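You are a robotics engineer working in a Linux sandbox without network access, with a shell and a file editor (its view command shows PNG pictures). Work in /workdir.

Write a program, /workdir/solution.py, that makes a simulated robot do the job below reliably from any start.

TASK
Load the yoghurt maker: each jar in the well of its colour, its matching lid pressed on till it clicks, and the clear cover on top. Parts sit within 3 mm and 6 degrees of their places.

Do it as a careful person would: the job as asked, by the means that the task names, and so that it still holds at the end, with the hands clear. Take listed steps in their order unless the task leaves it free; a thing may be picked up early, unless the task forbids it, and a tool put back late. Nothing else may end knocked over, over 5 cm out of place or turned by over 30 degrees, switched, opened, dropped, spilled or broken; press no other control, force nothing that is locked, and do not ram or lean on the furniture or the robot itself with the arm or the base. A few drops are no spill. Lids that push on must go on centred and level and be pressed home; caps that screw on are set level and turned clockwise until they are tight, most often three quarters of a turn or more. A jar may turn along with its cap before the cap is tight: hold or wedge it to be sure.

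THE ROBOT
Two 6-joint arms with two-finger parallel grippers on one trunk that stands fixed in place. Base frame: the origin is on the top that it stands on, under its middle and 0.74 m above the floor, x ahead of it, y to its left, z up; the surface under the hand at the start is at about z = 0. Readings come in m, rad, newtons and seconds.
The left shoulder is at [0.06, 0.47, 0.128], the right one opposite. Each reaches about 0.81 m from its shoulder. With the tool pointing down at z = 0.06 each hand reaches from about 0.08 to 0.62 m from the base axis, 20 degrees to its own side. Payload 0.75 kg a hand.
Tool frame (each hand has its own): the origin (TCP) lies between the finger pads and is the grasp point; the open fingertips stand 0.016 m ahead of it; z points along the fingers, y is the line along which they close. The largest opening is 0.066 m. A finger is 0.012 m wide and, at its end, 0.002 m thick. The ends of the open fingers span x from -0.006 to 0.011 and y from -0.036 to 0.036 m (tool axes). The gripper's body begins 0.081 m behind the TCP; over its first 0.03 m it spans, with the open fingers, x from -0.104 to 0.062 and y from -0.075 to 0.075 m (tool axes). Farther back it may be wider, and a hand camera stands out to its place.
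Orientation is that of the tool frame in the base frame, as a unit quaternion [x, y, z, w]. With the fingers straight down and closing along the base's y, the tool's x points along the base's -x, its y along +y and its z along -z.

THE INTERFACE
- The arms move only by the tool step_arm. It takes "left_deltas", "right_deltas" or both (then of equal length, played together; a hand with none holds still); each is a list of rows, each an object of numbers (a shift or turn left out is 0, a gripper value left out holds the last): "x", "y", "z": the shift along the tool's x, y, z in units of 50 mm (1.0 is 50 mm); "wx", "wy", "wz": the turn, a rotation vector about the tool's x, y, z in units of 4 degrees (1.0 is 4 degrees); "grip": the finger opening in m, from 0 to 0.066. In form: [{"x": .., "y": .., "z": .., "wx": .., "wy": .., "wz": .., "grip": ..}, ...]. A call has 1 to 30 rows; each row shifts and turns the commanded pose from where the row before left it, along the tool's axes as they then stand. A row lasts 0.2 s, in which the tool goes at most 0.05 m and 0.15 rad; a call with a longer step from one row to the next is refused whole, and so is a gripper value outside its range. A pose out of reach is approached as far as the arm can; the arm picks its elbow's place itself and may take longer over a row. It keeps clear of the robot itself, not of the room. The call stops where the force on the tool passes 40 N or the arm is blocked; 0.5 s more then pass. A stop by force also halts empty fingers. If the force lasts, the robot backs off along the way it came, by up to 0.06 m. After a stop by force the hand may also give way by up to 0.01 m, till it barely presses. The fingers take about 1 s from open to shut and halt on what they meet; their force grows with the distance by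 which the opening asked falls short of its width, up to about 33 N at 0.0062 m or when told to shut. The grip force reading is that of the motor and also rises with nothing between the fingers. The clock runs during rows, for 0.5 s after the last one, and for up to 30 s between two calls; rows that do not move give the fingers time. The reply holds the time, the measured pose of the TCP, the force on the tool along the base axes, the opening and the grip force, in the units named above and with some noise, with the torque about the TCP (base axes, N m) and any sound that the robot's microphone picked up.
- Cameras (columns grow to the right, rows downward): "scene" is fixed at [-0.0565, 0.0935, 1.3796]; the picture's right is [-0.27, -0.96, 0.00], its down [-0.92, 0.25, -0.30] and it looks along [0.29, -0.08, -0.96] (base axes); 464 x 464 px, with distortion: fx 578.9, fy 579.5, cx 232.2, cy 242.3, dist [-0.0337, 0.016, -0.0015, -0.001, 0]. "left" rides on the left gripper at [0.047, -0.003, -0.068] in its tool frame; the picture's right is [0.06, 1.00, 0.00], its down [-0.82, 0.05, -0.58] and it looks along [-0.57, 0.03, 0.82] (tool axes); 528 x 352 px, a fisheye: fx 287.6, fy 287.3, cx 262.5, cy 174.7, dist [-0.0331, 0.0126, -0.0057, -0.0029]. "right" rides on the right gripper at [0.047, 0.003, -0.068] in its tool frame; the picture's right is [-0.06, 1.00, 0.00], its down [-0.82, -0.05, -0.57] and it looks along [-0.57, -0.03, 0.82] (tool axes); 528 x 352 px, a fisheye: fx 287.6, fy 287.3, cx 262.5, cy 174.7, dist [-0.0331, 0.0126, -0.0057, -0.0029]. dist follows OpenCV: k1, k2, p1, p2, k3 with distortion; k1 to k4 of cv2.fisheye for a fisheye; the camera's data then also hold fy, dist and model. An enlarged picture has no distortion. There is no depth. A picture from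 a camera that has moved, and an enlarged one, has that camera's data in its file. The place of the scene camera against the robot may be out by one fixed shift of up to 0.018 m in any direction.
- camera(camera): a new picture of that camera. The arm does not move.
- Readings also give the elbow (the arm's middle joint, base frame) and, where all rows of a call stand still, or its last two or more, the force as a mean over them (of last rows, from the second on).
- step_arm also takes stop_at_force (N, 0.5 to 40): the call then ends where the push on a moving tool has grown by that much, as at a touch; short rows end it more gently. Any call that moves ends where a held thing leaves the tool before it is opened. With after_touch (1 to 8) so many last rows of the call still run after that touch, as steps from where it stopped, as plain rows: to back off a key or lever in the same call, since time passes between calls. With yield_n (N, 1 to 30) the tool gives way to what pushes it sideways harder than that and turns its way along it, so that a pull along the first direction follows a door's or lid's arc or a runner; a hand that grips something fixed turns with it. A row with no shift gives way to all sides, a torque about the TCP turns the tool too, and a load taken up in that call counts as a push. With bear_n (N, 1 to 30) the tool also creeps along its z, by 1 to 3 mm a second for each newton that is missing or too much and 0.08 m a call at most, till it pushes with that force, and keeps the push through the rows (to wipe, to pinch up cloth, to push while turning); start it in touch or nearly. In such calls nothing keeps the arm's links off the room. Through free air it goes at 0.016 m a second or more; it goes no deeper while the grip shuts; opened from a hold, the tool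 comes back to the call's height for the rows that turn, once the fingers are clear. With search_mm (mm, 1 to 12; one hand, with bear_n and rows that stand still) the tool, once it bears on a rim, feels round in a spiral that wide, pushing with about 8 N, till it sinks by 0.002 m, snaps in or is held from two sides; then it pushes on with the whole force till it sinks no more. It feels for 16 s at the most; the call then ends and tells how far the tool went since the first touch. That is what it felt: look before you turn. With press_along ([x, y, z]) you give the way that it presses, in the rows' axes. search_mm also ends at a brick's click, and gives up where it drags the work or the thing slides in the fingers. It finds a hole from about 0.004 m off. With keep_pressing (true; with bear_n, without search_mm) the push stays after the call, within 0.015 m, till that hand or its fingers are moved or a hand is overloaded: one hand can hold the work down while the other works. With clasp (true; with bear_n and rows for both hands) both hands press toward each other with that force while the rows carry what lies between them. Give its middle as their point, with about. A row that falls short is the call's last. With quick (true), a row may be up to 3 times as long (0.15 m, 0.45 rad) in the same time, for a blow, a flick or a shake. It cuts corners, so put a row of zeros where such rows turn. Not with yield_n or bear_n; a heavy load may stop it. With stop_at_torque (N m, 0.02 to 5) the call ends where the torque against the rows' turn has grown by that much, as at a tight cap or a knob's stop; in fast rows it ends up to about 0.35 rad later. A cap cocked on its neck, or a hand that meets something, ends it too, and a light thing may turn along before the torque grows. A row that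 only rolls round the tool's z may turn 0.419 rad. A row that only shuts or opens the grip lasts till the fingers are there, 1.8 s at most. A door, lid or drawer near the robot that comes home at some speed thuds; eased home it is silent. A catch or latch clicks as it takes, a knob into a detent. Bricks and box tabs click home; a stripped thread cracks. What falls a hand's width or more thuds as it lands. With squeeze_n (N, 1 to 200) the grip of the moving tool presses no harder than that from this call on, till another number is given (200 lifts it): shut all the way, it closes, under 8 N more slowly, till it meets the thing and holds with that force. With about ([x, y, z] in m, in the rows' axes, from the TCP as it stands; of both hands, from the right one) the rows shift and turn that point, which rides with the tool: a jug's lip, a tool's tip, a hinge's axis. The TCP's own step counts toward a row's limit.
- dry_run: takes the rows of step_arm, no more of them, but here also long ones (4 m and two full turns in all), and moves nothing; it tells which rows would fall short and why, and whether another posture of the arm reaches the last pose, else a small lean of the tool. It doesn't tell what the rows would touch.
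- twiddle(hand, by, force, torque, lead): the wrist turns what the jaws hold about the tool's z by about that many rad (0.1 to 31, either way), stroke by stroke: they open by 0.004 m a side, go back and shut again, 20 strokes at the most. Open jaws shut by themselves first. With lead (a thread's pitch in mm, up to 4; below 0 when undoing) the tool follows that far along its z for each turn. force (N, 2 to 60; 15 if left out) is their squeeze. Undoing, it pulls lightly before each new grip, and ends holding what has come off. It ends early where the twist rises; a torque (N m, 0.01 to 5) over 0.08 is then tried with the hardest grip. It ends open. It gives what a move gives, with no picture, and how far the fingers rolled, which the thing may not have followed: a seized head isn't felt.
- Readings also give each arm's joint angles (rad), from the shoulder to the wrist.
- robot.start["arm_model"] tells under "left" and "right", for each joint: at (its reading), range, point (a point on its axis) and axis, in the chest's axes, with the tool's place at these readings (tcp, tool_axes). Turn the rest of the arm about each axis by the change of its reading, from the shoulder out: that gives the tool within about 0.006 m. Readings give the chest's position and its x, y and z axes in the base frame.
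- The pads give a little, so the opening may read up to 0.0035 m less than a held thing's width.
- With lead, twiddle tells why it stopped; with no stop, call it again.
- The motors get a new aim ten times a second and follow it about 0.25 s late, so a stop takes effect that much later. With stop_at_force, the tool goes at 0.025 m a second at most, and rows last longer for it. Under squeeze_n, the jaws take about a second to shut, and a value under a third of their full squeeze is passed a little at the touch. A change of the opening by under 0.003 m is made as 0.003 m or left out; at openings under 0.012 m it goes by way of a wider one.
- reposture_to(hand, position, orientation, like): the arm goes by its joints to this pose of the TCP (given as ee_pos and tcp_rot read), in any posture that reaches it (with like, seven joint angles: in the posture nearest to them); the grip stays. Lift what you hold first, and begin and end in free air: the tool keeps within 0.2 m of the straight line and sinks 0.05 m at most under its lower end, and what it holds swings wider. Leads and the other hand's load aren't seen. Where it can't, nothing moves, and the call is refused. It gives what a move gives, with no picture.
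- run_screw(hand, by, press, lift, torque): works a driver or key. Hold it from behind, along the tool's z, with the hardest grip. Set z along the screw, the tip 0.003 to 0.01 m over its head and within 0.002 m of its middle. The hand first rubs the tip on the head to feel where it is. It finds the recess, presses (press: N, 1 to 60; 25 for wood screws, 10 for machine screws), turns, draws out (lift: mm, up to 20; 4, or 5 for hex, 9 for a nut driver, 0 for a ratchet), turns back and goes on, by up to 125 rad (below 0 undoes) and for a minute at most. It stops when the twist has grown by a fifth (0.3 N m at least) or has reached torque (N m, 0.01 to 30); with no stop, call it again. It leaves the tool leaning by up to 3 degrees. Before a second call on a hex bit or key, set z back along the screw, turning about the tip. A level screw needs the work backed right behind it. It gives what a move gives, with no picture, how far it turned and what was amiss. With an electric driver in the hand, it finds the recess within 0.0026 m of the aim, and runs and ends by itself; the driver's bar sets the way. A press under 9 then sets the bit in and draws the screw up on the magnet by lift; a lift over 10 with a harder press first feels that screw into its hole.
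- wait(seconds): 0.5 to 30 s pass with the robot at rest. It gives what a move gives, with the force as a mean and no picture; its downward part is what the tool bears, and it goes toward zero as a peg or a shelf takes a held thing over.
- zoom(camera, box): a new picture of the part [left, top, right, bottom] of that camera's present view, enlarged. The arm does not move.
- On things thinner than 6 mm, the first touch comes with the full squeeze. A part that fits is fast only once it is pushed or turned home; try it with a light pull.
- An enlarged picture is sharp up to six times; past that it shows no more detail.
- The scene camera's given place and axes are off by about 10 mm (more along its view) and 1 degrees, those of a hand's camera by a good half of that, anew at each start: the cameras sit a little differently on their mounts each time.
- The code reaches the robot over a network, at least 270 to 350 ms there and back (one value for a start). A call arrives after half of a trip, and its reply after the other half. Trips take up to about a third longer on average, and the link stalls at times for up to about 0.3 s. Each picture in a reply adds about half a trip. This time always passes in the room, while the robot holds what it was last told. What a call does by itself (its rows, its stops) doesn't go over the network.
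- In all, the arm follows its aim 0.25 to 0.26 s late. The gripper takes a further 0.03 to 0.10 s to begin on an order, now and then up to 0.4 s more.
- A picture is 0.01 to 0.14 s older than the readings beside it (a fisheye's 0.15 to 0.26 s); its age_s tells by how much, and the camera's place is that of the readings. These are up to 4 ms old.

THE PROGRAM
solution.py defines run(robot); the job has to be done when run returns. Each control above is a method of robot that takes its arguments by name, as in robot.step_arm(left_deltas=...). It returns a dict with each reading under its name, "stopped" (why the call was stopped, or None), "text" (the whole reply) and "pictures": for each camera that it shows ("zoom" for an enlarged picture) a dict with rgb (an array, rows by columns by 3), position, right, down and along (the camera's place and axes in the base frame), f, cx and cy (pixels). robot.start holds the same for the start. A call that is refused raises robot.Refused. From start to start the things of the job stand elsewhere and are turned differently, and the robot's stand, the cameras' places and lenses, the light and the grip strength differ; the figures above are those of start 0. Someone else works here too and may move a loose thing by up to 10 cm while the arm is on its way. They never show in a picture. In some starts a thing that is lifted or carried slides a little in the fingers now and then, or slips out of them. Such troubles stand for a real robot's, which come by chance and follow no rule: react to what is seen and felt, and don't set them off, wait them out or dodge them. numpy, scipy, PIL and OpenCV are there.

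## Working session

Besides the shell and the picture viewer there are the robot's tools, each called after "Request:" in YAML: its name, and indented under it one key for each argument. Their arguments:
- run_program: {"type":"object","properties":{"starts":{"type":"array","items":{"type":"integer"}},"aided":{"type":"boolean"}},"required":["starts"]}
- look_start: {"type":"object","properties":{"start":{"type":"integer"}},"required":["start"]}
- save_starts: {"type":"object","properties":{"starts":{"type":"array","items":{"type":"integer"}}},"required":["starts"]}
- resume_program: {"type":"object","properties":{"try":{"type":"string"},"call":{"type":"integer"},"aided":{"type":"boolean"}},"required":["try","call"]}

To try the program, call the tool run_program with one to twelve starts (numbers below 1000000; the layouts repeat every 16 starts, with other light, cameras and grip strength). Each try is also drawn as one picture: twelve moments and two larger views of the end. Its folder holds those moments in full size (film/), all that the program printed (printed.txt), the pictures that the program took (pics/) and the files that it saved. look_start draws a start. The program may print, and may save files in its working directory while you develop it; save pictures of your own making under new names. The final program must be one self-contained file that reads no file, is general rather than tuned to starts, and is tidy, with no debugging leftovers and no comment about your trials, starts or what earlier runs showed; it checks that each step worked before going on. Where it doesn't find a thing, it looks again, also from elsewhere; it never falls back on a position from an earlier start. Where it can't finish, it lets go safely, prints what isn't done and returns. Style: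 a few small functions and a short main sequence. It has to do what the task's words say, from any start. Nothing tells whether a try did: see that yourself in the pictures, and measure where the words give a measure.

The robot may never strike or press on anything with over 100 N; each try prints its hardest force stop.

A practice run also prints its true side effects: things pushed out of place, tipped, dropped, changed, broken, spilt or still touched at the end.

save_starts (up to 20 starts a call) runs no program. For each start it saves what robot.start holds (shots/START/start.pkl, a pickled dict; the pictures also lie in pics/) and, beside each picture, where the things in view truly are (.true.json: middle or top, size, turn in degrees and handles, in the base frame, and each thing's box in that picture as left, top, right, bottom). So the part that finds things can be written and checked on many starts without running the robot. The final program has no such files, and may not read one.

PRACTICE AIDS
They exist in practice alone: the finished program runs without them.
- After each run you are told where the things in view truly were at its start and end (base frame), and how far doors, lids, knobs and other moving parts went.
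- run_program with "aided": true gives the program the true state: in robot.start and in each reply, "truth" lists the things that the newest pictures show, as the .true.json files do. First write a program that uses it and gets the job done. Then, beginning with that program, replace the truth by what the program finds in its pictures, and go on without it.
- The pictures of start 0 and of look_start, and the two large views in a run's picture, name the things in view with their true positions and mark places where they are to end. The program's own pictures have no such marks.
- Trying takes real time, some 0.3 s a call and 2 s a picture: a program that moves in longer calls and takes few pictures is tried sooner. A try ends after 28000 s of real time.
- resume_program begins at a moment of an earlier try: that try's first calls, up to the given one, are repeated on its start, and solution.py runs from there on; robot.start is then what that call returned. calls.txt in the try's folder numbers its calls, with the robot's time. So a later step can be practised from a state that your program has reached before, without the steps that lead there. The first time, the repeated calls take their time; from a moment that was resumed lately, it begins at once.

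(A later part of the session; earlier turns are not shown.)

```bash
cd /workdir && cat src/p1_vision.py
```

```text
"""Loads the yoghurt maker: the jars into their wells, the lids onto the jars, the cover on top.

Things are found by fitting their outlines to the hand cameras' pictures, and every approach is
steered by what the hand's own camera sees. Lengths are in mm, angles in degrees, poses are 4 x 4.
"""
from collections import namedtuple

import cv2
import numpy as np
from scipy.optimize import least_squares
from scipy.spatial.transform import Rotation

COLOURS = ("blue", "red", "green", "yellow")
WELL_ANGLE = dict(blue=135, red=45, green=-45, yellow=-135)
DECK, WELL_FLOOR, LID_SEAT, OPEN = 42, 14, 76, 66
Body = namedtuple("Body", "radius height")
BODY = dict(jar=Body(25, 72), lid=Body(26, 16), cover=Body(92, 82), knob=Body(14, 22), maker=Body(100, 50))
UP = np.array([0.0, 0.0, 1.0])


# ---------------------------------------------------------------- poses

def shift(x=0.0, y=0.0, z=0.0):
    pose = np.eye(4)
    pose[:3, 3] = x, y, z
    return pose


def turn(x=0.0, y=0.0, z=0.0):
    pose = np.eye(4)
    pose[:3, :3] = Rotation.from_rotvec([x, y, z], degrees=True).as_matrix()
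    return pose


def carry(pose, points):
    """The points as the pose, or each of a stack of poses, moves them."""
    return points @ np.swapaxes(pose[..., :3, :3], -1, -2) + pose[..., None, :3, 3]


def nudged(pose, step):
    """The pose shifted by step[:3] and turned about its own origin by step[3:], in base axes."""
    return shift(*(pose[:3, 3] + step[:3])) @ turn(*step[3:]) @ shift(*-pose[:3, 3]) @ pose


def gap(a, b):
    """The step that nudges pose a onto pose b."""
    spin = Rotation.from_matrix(b[:3, :3] @ a[:3, :3].T).as_rotvec(degrees=True)
    return np.r_[b[:3, 3] - a[:3, 3], spin]


def swing(a, b):
    """The shortest turn from direction a to direction b, as a rotation vector."""
    axis = np.cross(a, b)
    return axis / (norm(axis) + 1e-9) * np.degrees(np.arctan2(norm(axis), a @ b))


def lean(pose):
    return norm(swing(UP, pose[:3, 2]))


def norm(v):
    return np.linalg.norm(v, axis=-1)


def polar(radius, angle):
    angle = np.radians(angle)
    return np.stack([radius * np.cos(angle), radius * np.sin(angle), 0 * angle], -1)


def bearing(v):
    return np.degrees(np.arctan2(v[..., 1], v[..., 0]))


def wrap(angle):
    return (angle + 180) % 360 - 180


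def well(maker, colour, height):
    return maker @ shift(*polar(56, WELL_ANGLE[colour]) + height * UP)


# ---------------------------------------------------------------- outlines
# An outline is a list of strokes, a part's top first. A stroke has the tint that lies on its left, and a function
# that gives its points, in the thing's frame, for a stack of eye places.

def tint(name, rgb):
    """How much pixels show a tint, whatever the light's strength."""
    r, g, b = np.moveaxis(np.log(rgb + 12), -1, 0)
    if name == "red":
        return r - g - 0.6 * np.maximum(g - b, 0)
    if name == "green":
        return g - np.maximum(r, b)
    if name == "blue":
        return b - np.maximum(r, g)
    if name == "yellow":
        return g - b - 1.4 * abs(r - g)
    if name == "dark":
        return -(r + g + b) / 4
    if name == "cool":
        return b - r
    if name == "pale":
        return np.where((r - b > 0.25) & (abs(g - r + 0.3) < 0.25), 3 * (g - r), np.nan)
    return -(np.maximum(np.maximum(r, g), b) - np.minimum(np.minimum(r, g), b))


TINT_FLOOR = dict(red=0.2, green=0.05, blue=0.05, yellow=0.2, grey=-0.6)
Stroke = namedtuple("Stroke", "tint points crisp", defaults=[False])


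def line(a, b, count=12):
    return lambda eye: np.linspace(a, b, count) + 0 * eye[:, None]


def disc(radius, z, centre=(0, 0, 0), count=40):
    """A circle that is seen from above."""
    ring = polar(radius, np.linspace(0, 360, count, endpoint=False)) + centre + z * UP
    return lambda eye: ring + np.where(eye[:, 2] - z > 0.3 * norm(eye), 0, np.nan)[:, None, None]


def wall(radius, start, end, count=12):
    """A line on the side of a cylinder; its ends are (across, z), across from -1 to 1 as seen."""
    across, z = np.linspace(start, end, count).T

    def points(eye):
        half = np.degrees(np.arccos(np.minimum(1, radius / (norm(eye[:, :2]) + 1e-9))))
        return polar(radius, bearing(eye)[:, None] + half[:, None] * across) + z[:, None] * UP
    return points


def rear(radius, z, count=60):
    """The far part of a cylinder's top edge, where it is the silhouette."""
    def points(eye):
        half = np.degrees(np.arccos(np.minimum(1, radius / (norm(eye[:, :2]) + 1e-9))))
        return polar(radius, bearing(eye)[:, None] + np.linspace(half, 360 - half, count, axis=1)) + z * UP
    return points


def jar_outline(colour):
    corners = [(-1, 28), (1, 28), (1, 54), (-1, 54), (-1, 28)]
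    label = [Stroke(colour, wall(25, a, b, 16 if a[1] == b[1] else 6)) for a, b in zip(corners, corners[1:])]
    return [Stroke("grey", disc(20.3, 68), True), Stroke("grey", wall(24, (-0.7, 2), (0.7, 2)))] + label


def lid_outline(colour):
    return [Stroke(colour, disc(25.1, 16, count=60), True), Stroke(colour, wall(26, (-0.85, 0), (0.85, 0), 24))]


def maker_outline(radius, z):
    """The rim, and a coloured circle at each well: the ring on the deck, or the lid's top."""
    circles = [Stroke(c, disc(radius, z, polar(56, WELL_ANGLE[c]))) for c in COLOURS]
    return circles + [Stroke("grey", disc(100, 50, count=100))]


def cover_outline():
    return [Stroke("dark", disc(12.1, 82), True), Stroke("dark", rear(14, 80, 24)), Stroke("dark", wall(14, (-0.9, 60), (0.9, 60))),
            Stroke("cool", rear(86, 60.5)), Stroke("cool", wall(92, (-1, 0), (1, 0), 20))]


def sheet_outline(name, corners):
    return [Stroke(name, line(a, b, 20)) for a, b in zip(corners, corners[1:])]


FINGER_EDGE = np.array([(16.7, 48.3, -20.6), (9, 34.3, 16), (9, 33, 16), (-1.1, 33, 16),
                        (-11.3, 35.3, -17.6), (-20.8, 37.6, -47.3)])
FINGER_ROOT = np.array([(28, 58, -35), (28, 78, -35), (30, 85, -60), (-35, 38, -66)])


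def finger(points, side, width):
    return ((points + (0, (width - OPEN) / 2, 0)) * (1, side, 1))[::-side]


def finger_outline(width):
    edges = [finger(FINGER_EDGE, side, width) for side in (-1, 1)]
    return [Stroke("dark", line(b, a)) for e in edges for a, b in zip(e, e[1:]) if norm(a - b) > 5]


OUTLINE = {("jar", c): jar_outline(c) for c in COLOURS} | {("lid", c): lid_outline(c) for c in COLOURS} | {
    ("maker", None): maker_outline(33, DECK),
    ("cover", None): cover_outline(),
    ("board", None): sheet_outline("pale", [(125, 125, 10), (-125, 125, 10), (-125, -125, 10), (125, -125, 10), (125, 125, 10)]),
    ("leaflet", None): sheet_outline("grey", [(67, 210, 132), (0, 210, 0), (0, -210, 0), (67, -210, 132)]),
}
LOADED_MAKER = maker_outline(25.5, LID_SEAT + 16)


# ---------------------------------------------------------------- pictures

Fit = namedtuple("Fit", "pose support quality")


class View:
    """One picture of a hand camera, with the camera's pose."""

    def __init__(self, picture, eye):
        self.eye = eye
        self.focal = np.array([picture["f"], picture["fy"]])
        self.centre = np.array([picture["cx"], picture["cy"]])
        self.dist = picture["dist"]
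        self.rgb = cv2.GaussianBlur(picture["rgb"].astype(np.float32), (0, 0), 0.7)
        self.grid = np.stack(np.meshgrid(*map(np.arange, self.rgb.shape[1::-1])), -1)
        self.rgb[norm(self.grid - self.centre) > 285] = np.nan

    def _bend(self, angle):
        return 1 + sum(k * angle ** (2 * i + 2) for i, k in enumerate(self.dist))

    def pixels(self, points):
        p = (points - self.eye[:3, 3]) @ self.eye[:3, :3]
        off = norm(p[..., :2]) + 1e-9
        angle = np.minimum(np.arctan2(off, p[..., 2]), 1.4)
        return p[..., :2] * (angle * self._bend(angle) / off)[..., None] * self.focal + self.centre

    def ground(self, pixels, z):
        """Where the pixels' rays meet the level z."""
        p = (pixels - self.centre) / self.focal
        off = angle = norm(p) + 1e-9
        for _ in range(4):
            angle = off / self._bend(angle)
        rays = np.c_[p * (np.sin(angle) / off)[:, None], np.cos(angle)] @ self.eye[:3, :3].T
        return self.eye[:3, 3] + rays * ((z - self.eye[2, 3]) / np.minimum(rays[:, 2], -0.05))[:, None]

    def colours(self, pixels):
        flat = np.nan_to_num(pixels, nan=-9).astype(np.float32).reshape(len(pixels), -1, 2)
        return np.concatenate([cv2.remap(self.rgb, flat[i:i + 30000], None, cv2.INTER_LINEAR, borderValue=(np.nan,) * 3)
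                               for i in range(0, len(flat), 30000)])

    def hide(self, points, margin=4):
        """Blanks the part of the picture that a convex thing with these points takes up."""
        mask = np.zeros(self.rgb.shape[:2], np.uint8)
        hull = cv2.convexHull(self.pixels(points).round().astype(np.int32))
        cv2.fillConvexPoly(mask, hull, 1)
        cv2.polylines(mask, [hull], True, 1, 2 * margin)
        self.rgb[mask > 0] = np.nan

    def trace(self, stroke, poses):
        """A stroke's points, pixels, outward normals and pixel spacing, for a stack of poses."""
        points = stroke.points(carry(np.linalg.inv(poses), self.eye[None, :3, 3])[:, 0])
        pixels = self.pixels(carry(poses, points))
        along = np.gradient(pixels, axis=1)
        length = norm(along) + 1e-9
        return points, pixels, along[..., ::-1] * (-1, 1) / length[..., None], length

    def contrast(self, outline, poses, width):
        """For each pose, how well the tints just inside and outside its outline agree with it."""
        agree, seen = {}, {}
        for stroke in outline:
            _, pixels, normal, length = self.trace(stroke, poses)
            inside, outside = (tint(stroke.tint, self.colours(pixels + s * width * normal)) for s in (-1, 1))
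            fall = inside - np.maximum(outside, TINT_FLOOR.get(stroke.tint, -9))
            weight, group = np.minimum(length, 3), stroke.tint in COLOURS
            agree[group] = agree.get(group, 0) + np.nansum(np.clip(fall / 0.25, -0.5, 1) * weight, 1)
            seen[group] = seen.get(group, 10) + np.nansum(np.where(np.isnan(fall), 0.4, 1) * weight, 1)
        return np.prod([np.maximum(agree[g] / seen[g], 0.01) for g in agree], 0) ** (1 / len(agree))

    def edges(self, stroke, pose, reach):
        """Looks across a stroke for its edge: points, edge pixels, normals, and strengths."""
        points, pixels, normal, length = (a[0] for a in self.trace(stroke, pose[None]))
        steps = np.arange(-reach - 4.5, reach + 4.6, 0.5)
        across = pixels[:, None] + normal[:, None] * steps[:, None]
        rgb = np.mean([self.colours(across + k * normal[:, None, ::-1] * (-1, 1)) for k in (-1, 0, 1)], 0)
        value = np.log(rgb + 12) if stroke.crisp else tint(stroke.tint, rgb)
        fall = value[:, :-6] - value[:, 6:]
        fall = np.nan_to_num(norm(fall) if stroke.crisp else fall)
        fall = fall[:, 6:-6] - np.maximum(0, np.minimum(fall[:, :-12], fall[:, 12:]))
        if stroke.crisp:
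            fall[np.cumsum(np.minimum(0, np.diff(fall, prepend=0)) * (fall > 0.1), 1) < -0.04] = 0
        best = (fall * np.exp(-0.5 * (steps[9:-9] / reach) ** 2)).argmax(1)
        rows = np.arange(len(best))
        near = rgb[rows[:, None], best[:, None] + np.arange(5, 14)]
        jump = near[:, 0] - near[:, -1]
        share = ((near - near[:, -1:]) * jump[:, None]).sum(2) / ((jump ** 2).sum(1)[:, None] + 1e-6)
        offset = steps[best + 5] + 0.5 * (np.clip(share, 0, 1).sum(1) - 0.5)
        strength = np.where(np.isnan(rgb[:, len(steps) // 2 - 5:len(steps) // 2 + 6]).any((1, 2)), np.nan, fall[rows, best])
        return points, pixels + normal * offset[:, None], normal, strength, np.minimum(length / 3, 1)

    def fit(self, outline, guess, slack, reaches=(7, 5, 3, 2)):
        """Draws a pose onto the edges near its outline; slack is the trust in the guess (mm, deg)."""
        pose, slack = guess, np.repeat(slack, 3)
        for reach in reaches:
            found = zip(*(self.edges(stroke, pose, reach) for stroke in outline))
            points, target, normal, strength, weight = map(np.concatenate, found)
            good = (strength > 0.08) & np.isfinite(target[:, 0])

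            def misses(poses):
                return ((self.pixels(carry(poses, points[good])) - target[good]) * normal[good]).sum(-1)
            for spread in (reach, reach / 2, reach / 4):
                miss = misses(pose)
                slope = (misses(np.array([nudged(pose, 0.01 * e) for e in np.eye(6)])) - miss) / 0.01
                pull = slope * weight[good] / (1 + (miss / spread) ** 2) ** 2
                step = np.linalg.solve(pull @ slope.T + np.diag(slack ** -2.0), gap(pose, guess) / slack ** 2 - pull @ miss)
                pose = nudged(pose, step)
        self.debug = points, target, good, misses(pose)
        support = weight[good][abs(misses(pose)) < 1].sum() / (weight[np.isfinite(strength)].sum() + 3)
        return Fit(pose, support, support * self.contrast(outline, pose[None], 2)[0])

    def best(self, outline, poses, width, slack, count=1):
        """The fit from the most likely of many poses."""
        order = np.argsort(-self.contrast(outline, poses, width))
        return max((self.fit(outline, poses[i], slack) for i in order[:count]), key=lambda fit: fit.quality)


def spread(pose, places):
    """Copies of a pose, shifted by each of the places."""
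    poses = np.tile(pose, (len(places), 1, 1))
    poses[:, :3, 3] += places
    return poses


def lattice(*axes):
    return np.stack(np.meshgrid(*axes, indexing="ij"), -1).reshape(-1, len(axes))


def camera_pose(picture):
    pose = shift(*1000 * np.array(picture["position"]))
    pose[:3, :3] = Rotation.from_matrix(np.array([picture[k] for k in ("right", "down", "along")]).T).as_matrix()
    return pose


def tool_pose(reading, side):
    pose = shift(*1000 * np.array(reading[side + "_ee_pos"]))
    pose[:3, :3] = Rotation.from_quat(reading[side + "_tcp_rot"]).as_matrix()
    return pose


def measure_mount(picture, nominal, width):
    """The camera's pose in the tool frame, from where the fingers show."""
    view, steps = View(picture, nominal), np.arange(-14, 15, 2)
    fit = view.best(finger_outline(width), spread(np.eye(4), lattice(steps, steps, steps)), 4, (6, 0.4))
    return fit._replace(pose=np.linalg.inv(fit.pose) @ nominal)


def snapshot(picture, nominal, mount, width):
    """A view with the fingers blanked out, and the tool's pose at that moment."""
    tool = camera_pose(picture) @ np.linalg.inv(nominal)
    view = View(picture, tool @ mount)
    for side in (-1, 1):
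        view.hide(carry(tool, finger(np.r_[FINGER_EDGE, FINGER_ROOT], side, width)), 2)
    view.tool = tool
    return view


def hull(kind, pose, grow=0):
    """Points on the two end circles of a round thing."""
    radius, height = BODY[kind]
    ring = polar(radius + grow, np.arange(0, 360, 15))
    return carry(pose, np.r_[ring, ring + height * UP])


def middle(kind, pose):
    return pose[:3, 3] + pose[:3, 2] * (BODY[kind].height / 2 if kind in BODY else 0)


def guesses(view, key):
    """Poses that a thing might have, going by the picture's tints alone."""
    kind, colour = key
    name = colour or dict(maker="red", cover="cool").get(kind)
    if name is None:
        places = view.ground(view.grid[::12, ::12].reshape(-1, 2), 0)
        places = places[norm(places - view.eye[:3, 3]) < 800]
        yaws = range(0, 90, 6) if kind == "board" else range(-12, 13, 6)
        return np.concatenate([spread(turn(z=yaw), places) for yaw in yaws]), 7
    seeds = view.grid[::3, ::3][tint(name, view.rgb[::3, ::3]) > (0 if kind == "cover" else 0.3)]
    if kind == "maker":
        seeds = (seeds[:, None] + polar(12, np.arange(0, 360, 90))[:, :2]).reshape(-1, 2)[::7]
        places = view.ground(seeds, DECK) - DECK * UP
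        return np.concatenate([spread(turn(z=yaw) @ shift(*-polar(56, 45)), places) for yaw in range(0, 360, 8)]), 4
    if kind != "jar":
        return spread(shift(z=-BODY[kind].height), view.ground(seeds, BODY[kind].height + 4)), 3
    poses = []
    for slant, step, level in ((0, 360, 46), (50, 30, 45), (90, 15, 28)):
        for yaw in range(0, 360, step):
            pose = turn(z=yaw) @ turn(y=slant)
            facing = view.eye[:3, 3] - view.ground(seeds, level)
            facing -= np.outer(facing @ pose[:3, 2], pose[:3, 2])
            facing *= 25 / norm(facing)[:, None]
            poses.append(spread(pose @ shift(z=-41), view.ground(seeds, level + facing[:, 2]) - facing))
    return np.concatenate(poses), 2.5


def search(view, key, possible):
    """The best fit of a thing anywhere in the picture where it can be."""
    poses, width = guesses(view, key)
    poses = poses[possible(poses[:, :3, 3] + poses[:, :3, 2] * 25)]
    if not len(poses):
        return Fit(None, 0, 0)
    return view.best(OUTLINE[key], poses, width, (15, 3 if key[1] is None else 15), 4)


def track(view, outline, guess, span, slack):
    """The best fit of an outline within span of a guessed pose."""
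    steps = np.arange(-span, span + 0.1, 3)
    poses = spread(guess, lattice(steps, steps, steps[abs(steps) < 16][::2]))
    fits = view.fit(outline, guess, slack), view.best(outline, poses, 3.5, slack, 2)
    return max(fits, key=lambda fit: fit.support)


# ---------------------------------------------------------------- the scene
# A scene maps each thing's key, (kind, colour), to its pose.

MAKER, COVER, BOARD, LEAFLET = (("maker", None), ("cover", None), ("board", None), ("leaflet", None))
PARTS = [(kind, colour) for kind in ("jar", "lid") for colour in COLOURS] + [COVER]
SURE = dict(leaflet=0.4, maker=0.4, board=0.2, cover=0.3, lid=0.45, jar=0.25)
Sighting = namedtuple("Sighting", "view key pose quality")


def on_open_table(places, scene):
    """Which places are on the table, and neither behind the leaflet nor in the maker."""
    free = (places[:, 0] < 650) & (abs(places[:, 1]) < 650)
    if LEAFLET in scene:
        x, y, _ = carry(np.linalg.inv(scene[LEAFLET]), places).T
        free &= (x < 35) | (abs(y) > 210 + x / 2)
    if MAKER in scene:
        free &= norm(places[:, :2] - scene[MAKER][:2, 3]) > 95
    return free


def sightings(views, keys, scene):
    """Where the views show each of the things; what is found is blanked out for the later ones."""
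    found, scene = [], dict(scene)
    for key in sorted(keys, key=lambda key: list(SURE).index(key[0])):
        others = {k: pose for k, pose in scene.items() if k != key}
        fits = [search(view, key, lambda places: on_open_table(places, others)) for view in views]
        best = max(fits, key=lambda fit: fit.quality)
        if best.quality < SURE[key[0]]:
            continue
        scene[key] = best.pose
        for view, fit in zip(views, fits):
            if fit.quality > 0.7 * SURE[key[0]] and norm(fit.pose[:3, 3] - best.pose[:3, 3]) < 75:
                found.append(Sighting(view, key, fit.pose, fit.quality))
                if key[0] in ("lid", "maker"):
                    view.hide(hull(key[0], fit.pose), 1)
    return found


def reconcile(views, found):
    """The scene that best explains the sightings, given that each view's pose is a little off."""
    solid = [s for s in found if s.key[0] in BODY]
    keys = sorted({s.key for s in solid}, key=str)
    view_of, thing_of = [views.index(s.view) for s in solid], [keys.index(s.key) for s in solid]
    seen = np.array([middle(s.key[0], s.pose) for s in solid]).reshape(-1, 3)
    rays = seen - np.array([s.view.eye[:3, 3] for s in solid]).reshape(-1, 3)
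    along = rays / norm(rays)[:, None]
    rise = seen[:, 2] - [hull(s.key[0], s.pose)[:, 2].min() - (5 if s.key[1] else 0) for s in solid]
    level = [i for i, s in enumerate(solid) if s.key == MAKER]
    slope = np.array([swing(solid[i].pose[:3, 2], UP) for i in level]).reshape(-1, 3)
    trust = np.array([s.quality for s in solid])[:, None]

    def misses(x):
        fix, places = x[:6 * len(views)].reshape(-1, 6), x[6 * len(views):].reshape(-1, 3)
        off = seen + fix[view_of, :3] + np.cross(np.radians(fix[view_of, 3:]), rays) - places[thing_of]
        off -= 0.75 * along * (off * along).sum(1)[:, None]
        return np.r_[(fix / (6, 6, 6, 3, 3, 2)).ravel(), (off * trust).ravel(), (places[thing_of, 2] - rise) / 8,
                     (fix[view_of][level, 3:5] - slope[:, :2]).ravel()]
    start = np.r_[np.zeros(6 * len(views)), seen[[thing_of.index(i) for i in range(len(keys))]].ravel()]
    fixes = least_squares(misses, start, loss="soft_l1").x
    scene = {}
    for s in sorted(found, key=lambda s: s.quality):
        pose = nudged(s.view.eye, fixes[6 * views.index(s.view):][:6]) @ np.linalg.inv(s.view.eye) @ s.pose
        if s.key in keys:
            pose[:3, 3] += fixes[6 * len(views) + 3 * keys.index(s.key):][:3] - middle(s.key[0], pose)
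        scene[s.key] = pose
    return scene
```

```bash
cd /workdir && cat src/p2_motion.py
```

```text
# ---------------------------------------------------------------- hands

class Trouble(Exception):
    """A step did not go as planned."""


PAD = np.array([3.5, 0, 10])
TRAVEL_HEIGHT = 112
STICTION = np.array([0.12, 0.75, 0, 0.46, 0.17, 0.17, 0.17])
HAND_POINTS = np.concatenate([
    lattice((-1, 9), (-35, 35), [16]), lattice((-6, 12), (-42, 42), [0]), lattice((-11, 17), (-51, 51), [-20]),
    lattice((-18, 5, 30), (-78, -58, -38, 38, 58, 78), [-38]), lattice((30, 65), (-22, 0, 22), [-60]),
    lattice((-104, -70, -35, 0, 30, 62), (-75, -38, 0, 38, 75), [-81]), lattice((-104, 62), (-75, 0, 75), [-115])])


def heading(pose):
    return bearing(pose[..., :3, 1]) - 90


def pointing(place, yaw, tilt=0):
    """The tool's pose at a place, fingers down, its camera facing yaw, and tilted that way."""
    return shift(*place) @ turn(z=yaw) @ turn(y=180 - tilt)


def raised(poses, points):
    """The poses, lifted as far as it takes for the points to pass over everything on the table."""
    poses = poses.copy()
    poses[..., 2, 3] += np.maximum(0, TRAVEL_HEIGHT - carry(poses, points)[..., 2].min(-1))
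    return poses


def blend(a, b, pace, spin=None):
    """Poses from a to b, at most pace apart, turning by spin about the vertical on the way."""
    spin = wrap(heading(b) - heading(a)) if spin is None else spin
    rest = a[:3, :3].T @ turn(z=-spin)[:3, :3] @ gap(turn(z=spin) @ a, b)[3:]
    way = b[:3, 3] - a[:3, 3]
    count = int(max(norm(way) / pace, (abs(spin) + norm(rest)) / 6)) + 1
    return np.array([nudged(a, s * np.r_[way, 0, 0, spin]) @ turn(*s * rest) for s in np.linspace(0, 1, count + 1)])


def as_row(a, b):
    step = gap(np.eye(4), np.linalg.inv(a) @ b) / (50, 50, 50, 4, 4, 4)
    return dict(zip(("x", "y", "z", "wx", "wy", "wz"), map(float, step)))


def beyond(value, soft, hard):
    """A cost that sets in at soft and is prohibitive past hard."""
    return 50 * np.clip((value - soft) / (hard - soft), 0, 3) ** 2 + 1000 * (value > hard)


def angle_between(a, b):
    return np.degrees(np.arctan2(norm(np.cross(a, b)), (a * b).sum(-1)))


class Hand:
    """One arm with its gripper and camera."""

    def __init__(self, robot, side):
        self.robot, self.side = robot, side
        self.model, self.chest = robot.start["arm_model"][side], 1000 * np.array(robot.start["chest position"])
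        self.shoulder = self.chest + 1000 * np.array(self.model["point"][1])
        self.out = np.sign(self.shoulder[1])
        self.nominal, self.mount = None, Fit(None, -1, 0)
        self.load, self.hold, self.clicked = None, None, False
        self.lag = 0 * STICTION
        self.note(robot.start)

    def note(self, reply):
        self.pose, self.width = tool_pose(reply, self.side), 1000 * reply[self.side + "_grip_width"]
        link, columns = shift(*self.chest), []
        for at, point, axis, angle in zip(*(np.array(self.model[k]) for k in ("at", "point", "axis")), reply[self.side + "_joint angles"]):
            link = link @ shift(*1000 * point) @ turn(*np.degrees(angle - at) * axis)
            spin = link[:3, :3] @ axis
            columns.append(np.r_[np.cross(np.radians(spin), self.pose[:3, 3] - link[:3, 3]), spin])
            link = link @ shift(*-1000 * point)
        self.jacobian = np.transpose(columns)

    def play(self, rows, **options):
        reply = self.robot.step_arm(**{self.side + "_deltas": rows}, **options)
        self.note(reply)
        self.clicked |= "snap" in str(reply.get("heard"))
        if self.load and not self.has(self.load[0]):
            raise Trouble(f"the {title(self.load)} left the hand")
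        return reply

    def has(self, kind):
        return abs(self.width - GRIP_WIDTH[kind]) < 3

    def grip(self, width):
        self.play([{"grip": width / 1000}])

    def joint_step(self, a, b):
        return np.linalg.pinv(self.jacobian) @ gap(a, b)

    def follow(self, poses):
        """Goes through the poses, and keeps count of how far each joint trails its command."""
        rows = [as_row(a, b) for a, b in zip(poses, poses[1:])] + [{}]
        for first in range(0, len(rows), 30):
            if self.play(rows[first:first + 30])["stopped"]:
                self.lag = 0 * STICTION
                raise Trouble(f"the {self.side} arm met something")
        for a, b in zip(poses, poses[1:]):
            self.lag = np.clip(self.lag + self.joint_step(a, b), -STICTION, STICTION)

    def move(self, goal, pace=12):
        """Goes straight to a pose, leading each joint by what it takes to get it going."""
        need = self.joint_step(self.pose, goal)
        lead = self.jacobian @ np.where(abs(need) > 0.1, np.sign(need) * STICTION - self.lag, 0)
        self.follow([self.pose] + [nudged(pose, lead) for pose in blend(self.pose, goal, pace)[1:]])

    def travel(self, goal):
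        """Goes up, across and down to a pose."""
        points = np.r_[HAND_POINTS, hull(self.load[0], self.hold)] if self.load else HAND_POINTS
        for _ in range(2):
            if raised(self.pose, points)[2, 3] > self.pose[2, 3] + 6:
                self.move(raised(self.pose, points), 20)
        spin = wrap(heading(goal) - heading(self.pose))
        ways = [raised(blend(self.pose, raised(goal, points), 35, s), points) for s in (spin, spin - 360 * np.sign(spin))]
        self.follow([self.pose, *min(ways, key=lambda way: self.strain(way).max() + len(way))[1:]])
        if norm(gap(self.pose, goal)) > 8:
            self.move(goal, 25)

    def park(self):
        home = pointing(self.shoulder + (230, -60 * self.out, 110), 0)
        if norm(gap(self.pose, home)) > 30:
            self.travel(home)

    def strain(self, poses):
        """How near these poses bring the arm to the ends of its reach and of its wrist's joints."""
        wrist = poses[:, :3, 3] - 200 * poses[:, :3, 2] - self.shoulder
        far = norm(wrist)
        slope = np.arcsin(wrist[:, 2] / far) - np.arccos(np.clip((far ** 2 + 300 ** 2 - 306 ** 2) / (600 * far), -1, 1))
        forearm = polar(np.cos(slope), bearing(wrist)) + np.sin(slope)[:, None] * UP
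        hinge, pitch = np.cross(forearm, poses[:, :3, 2]), angle_between(forearm, poses[:, :3, 2])
        return (beyond(far, 560, 594) + beyond(-far, -230, -170) + beyond(pitch, 105, 120) + beyond(-pitch, -35, -15)
                + beyond(angle_between(hinge, polar(1, bearing(wrist) + 90)), 60, 110)
                + beyond(angle_between(hinge, poses[:, :3, 1]), 100, 165))

    def picture(self):
        return self.robot.camera(camera=self.side)["pictures"][self.side]

    def calibrate(self, picture):
        """Learns where the camera sits, if the open fingers show better in this picture than before."""
        self.nominal = np.linalg.inv(self.pose) @ camera_pose(picture) if self.nominal is None else self.nominal
        self.mount = max(self.mount, measure_mount(picture, self.nominal, self.width), key=lambda fit: fit.support)

    def view(self, picture):
        return snapshot(picture, self.nominal, self.mount.pose, self.width)

    def look(self):
        view = self.view(self.picture())
        self.pose = view.tool
        return view


# ---------------------------------------------------------------- planning

GRIP_WIDTH = dict(jar=49.5, lid=51, cover=27.5)
GRIP_HEIGHT = dict(jar=50, lid=10.5, cover=69)
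TILTS = np.arange(-90, 91, 5)
Move = namedtuple("Move", "hand tilt roll target target_roll final")


def title(key):
    return " ".join(filter(None, key[::-1]))


def grasp(kind, tilt):
    """The tool's pose in the frame of a part that it holds with that tilt."""
    height = GRIP_HEIGHT[kind] - (abs(tilt) / 10 if kind == "jar" else 0)
    return pointing(height * UP, 0, tilt) @ shift(*-PAD)


def squared(pose):
    """The pose of a round thing, rolled about its axis so that its y axis is level."""
    slant = lean(pose)
    return shift(*pose[:3, 3]) @ turn(z=bearing(pose[:3, 2]) if slant > 1 else 0) @ turn(y=slant)


def clearance(points, scene, hands):
    """The distance of points from the nearest thing in the scene, or of the robot's stand."""
    columns = [(shift(), Body(55, 900))] + [(shift(*hand.shoulder[:2]), Body(80, 190)) for hand in hands]
    least = np.full(points.shape[:-1], 999.0)
    for pose, body in columns + [(pose, BODY[key[0]]) for key, pose in scene.items() if key[0] in BODY]:
        p = carry(np.linalg.inv(pose), points)
        out, over = norm(p[..., :2]) - body.radius, abs(p[..., 2] - body.height / 2) - body.height / 2
        least = np.minimum(least, np.where(np.minimum(out, over) > 0, np.hypot(out, over), np.maximum(out, over)))
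    if LEAFLET in scene:
        x, y, z = np.moveaxis(carry(np.linalg.inv(scene[LEAFLET]), points), -1, 0)
        least = np.minimum(least, np.maximum(np.maximum(0.45 * z - 0.89 * x, abs(y) - 215), z - 270))
    return least


def grasp_costs(hands, kind, pose, others, tilts=TILTS, facing=None):
    """For each hand and tilt, the cost of holding a part at a pose, and the best roll about its axis."""
    rolls = np.arange(0, 360, 15)
    grasps = np.array([grasp(kind, tilt) for tilt in TILTS])
    tools = np.array([pose @ turn(z=roll) for roll in rolls])[None] @ grasps[:, None]
    worth = (tools[..., 2, 2] < -0.4) & (abs(tools[..., 2, 1]) < 0.55) & np.isin(TILTS, tilts)[:, None]
    tools = tools[worth]
    stages = [tools @ shift(z=-back) for back in (0, 35, 90)]
    points = np.concatenate([carry(stage, HAND_POINTS) for stage in stages], 1)
    cost = beyond(-clearance(points, others, hands).min(1), -35, -6) + beyond(-points[:, 12:len(HAND_POINTS), 2].min(1), -35, -20)
    cost += (angle_between(tools[:, :3, 2], -UP) / 8) ** 2 + (tools[:, 2, 1] * 12) ** 2
    cost += (25 * np.exp(-((TILTS + 20) / 11) ** 2)[:, None] + 0 * worth)[worth]
    if facing is not None:
        cost += (wrap(heading(tools) - facing) / 25) ** 2
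    load = carry(np.linalg.inv(tools), hull(kind, pose))
    lifted = raised(tools, np.concatenate([HAND_POINTS + 0 * load[:, :1], load], 1))
    table = np.full((len(hands),) + worth.shape, 9999.0)
    for row, hand in zip(table, hands):
        row[worth] = cost + np.max([hand.strain(p) for p in (tools, lifted, raised(stages[2], HAND_POINTS))], 0)
    return table.min(2), rolls[table.argmin(2)]


def free_spots(hands, others, count=14):
    """Level places with room around them, those that both hands reach first."""
    places = lattice(np.arange(90, 500, 15), np.arange(-360, 420, 15), [20.0])
    room = np.minimum(clearance(places, others, hands), 110)
    if BOARD in others:
        edge = abs(carry(np.linalg.inv(others[BOARD]), places)[:, :2]).max(1) - 125
        room = np.minimum(room, 2 * abs(edge) - 30)
    score = room - 0.5 * np.maximum(0, np.max([norm(places - hand.shoulder) for hand in hands], 0) - 560)
    spots = []
    for i in np.argsort(-score):
        if room[i] > 55 and len(spots) < count and all(norm(places[i] - spot) > 55 for spot in spots):
            spots.append(places[i])
    return [shift(*spot[:2]) for spot in spots], [room[(places == spot).all(1)][0] for spot in spots]


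def seat(maker, key):
    """The pose in which a part is to end."""
    kind, colour = key
    if kind == "cover":
        return maker @ shift(z=DECK)
    return well(maker, colour, WELL_FLOOR if kind == "jar" else LID_SEAT)


def plan(hands, scene, key):
    """The next move of a part: to its seat, or else to a spot from where it gets there."""
    if key not in scene or MAKER not in scene:
        raise Trouble(f"the {title(key if MAKER in scene else MAKER)} is nowhere to be seen")
    kind, others = key[0], {k: pose for k, pose in scene.items() if k != key}
    goal = squared(seat(scene[MAKER], key))
    inward = None if kind == "cover" else bearing(scene[MAKER][:3, 3] - goal[:3, 3])
    below = [MAKER] + [part for part in PARTS if key[1] in (None, part[1])]
    loose = {k: pose for k, pose in others.items() if k not in below}
    here, rolls = grasp_costs(hands, kind, squared(scene[key]), others)
    there, goal_rolls = grasp_costs(hands, kind, goal, loose, range(-5, 16), inward)
    there += (TILTS / 3) ** 2
    options = [(here + there, goal, goal_rolls, True)]
    if kind != "cover" and (here + there).min() > 100:
        spots, rooms = free_spots(hands, others)
        tilts = TILTS[(here.min(0) < 1000) | (abs(TILTS) <= 15)]
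        for spot, room in zip(spots, rooms):
            costs, spot_rolls = grasp_costs(hands, kind, spot, others, tilts)
            options.append((here + costs + min((costs + there).min(), 400) + 100 + beyond(-room, -100, -50), spot, spot_rolls, False))
    if kind == "jar" and min(option[0].min() for option in options) > 1000:
        spot = max(zip(rooms, spots), key=lambda pair: pair[0])[1]
        for yaw in range(0, 360, 45):
            lying = spot @ shift(z=25) @ turn(z=yaw) @ turn(y=90) @ shift(z=-36)
            costs, spot_rolls = grasp_costs(hands, kind, lying, others)
            standing = grasp_costs(hands, kind, spot, others)[0]
            options.append((here + costs + (costs + standing).min() / 2 + 200, lying, spot_rolls, False))
    costs, target, target_rolls, final = min(options, key=lambda option: option[0].min())
    h, t = np.unravel_index(costs.argmin(), costs.shape)
    plan.cost = costs.min(), here[h, t]
    if costs.min() > 1000:
        raise Trouble(f"no safe way to take the {title(key)}")
    return Move(hands[h], TILTS[t], rolls[h, t], target, target_rolls[h, t], final)


def plan_aside(hands, scene, move):
    """A move that takes the part in the hand to the best free spot."""
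    key, t = move.hand.load, list(TILTS).index(move.tilt)
    others = {k: pose for k, pose in scene.items() if k != key}
    options = []
    for spot, room in zip(*free_spots(hands, others)):
        costs, rolls = grasp_costs(hands, key[0], spot, others, [move.tilt])
        h = hands.index(move.hand)
        options.append((costs[h, t] + beyond(-room, -100, -50), move._replace(target=spot, target_roll=rolls[h, t])))
    return min(options, key=lambda option: option[0])[1]
```

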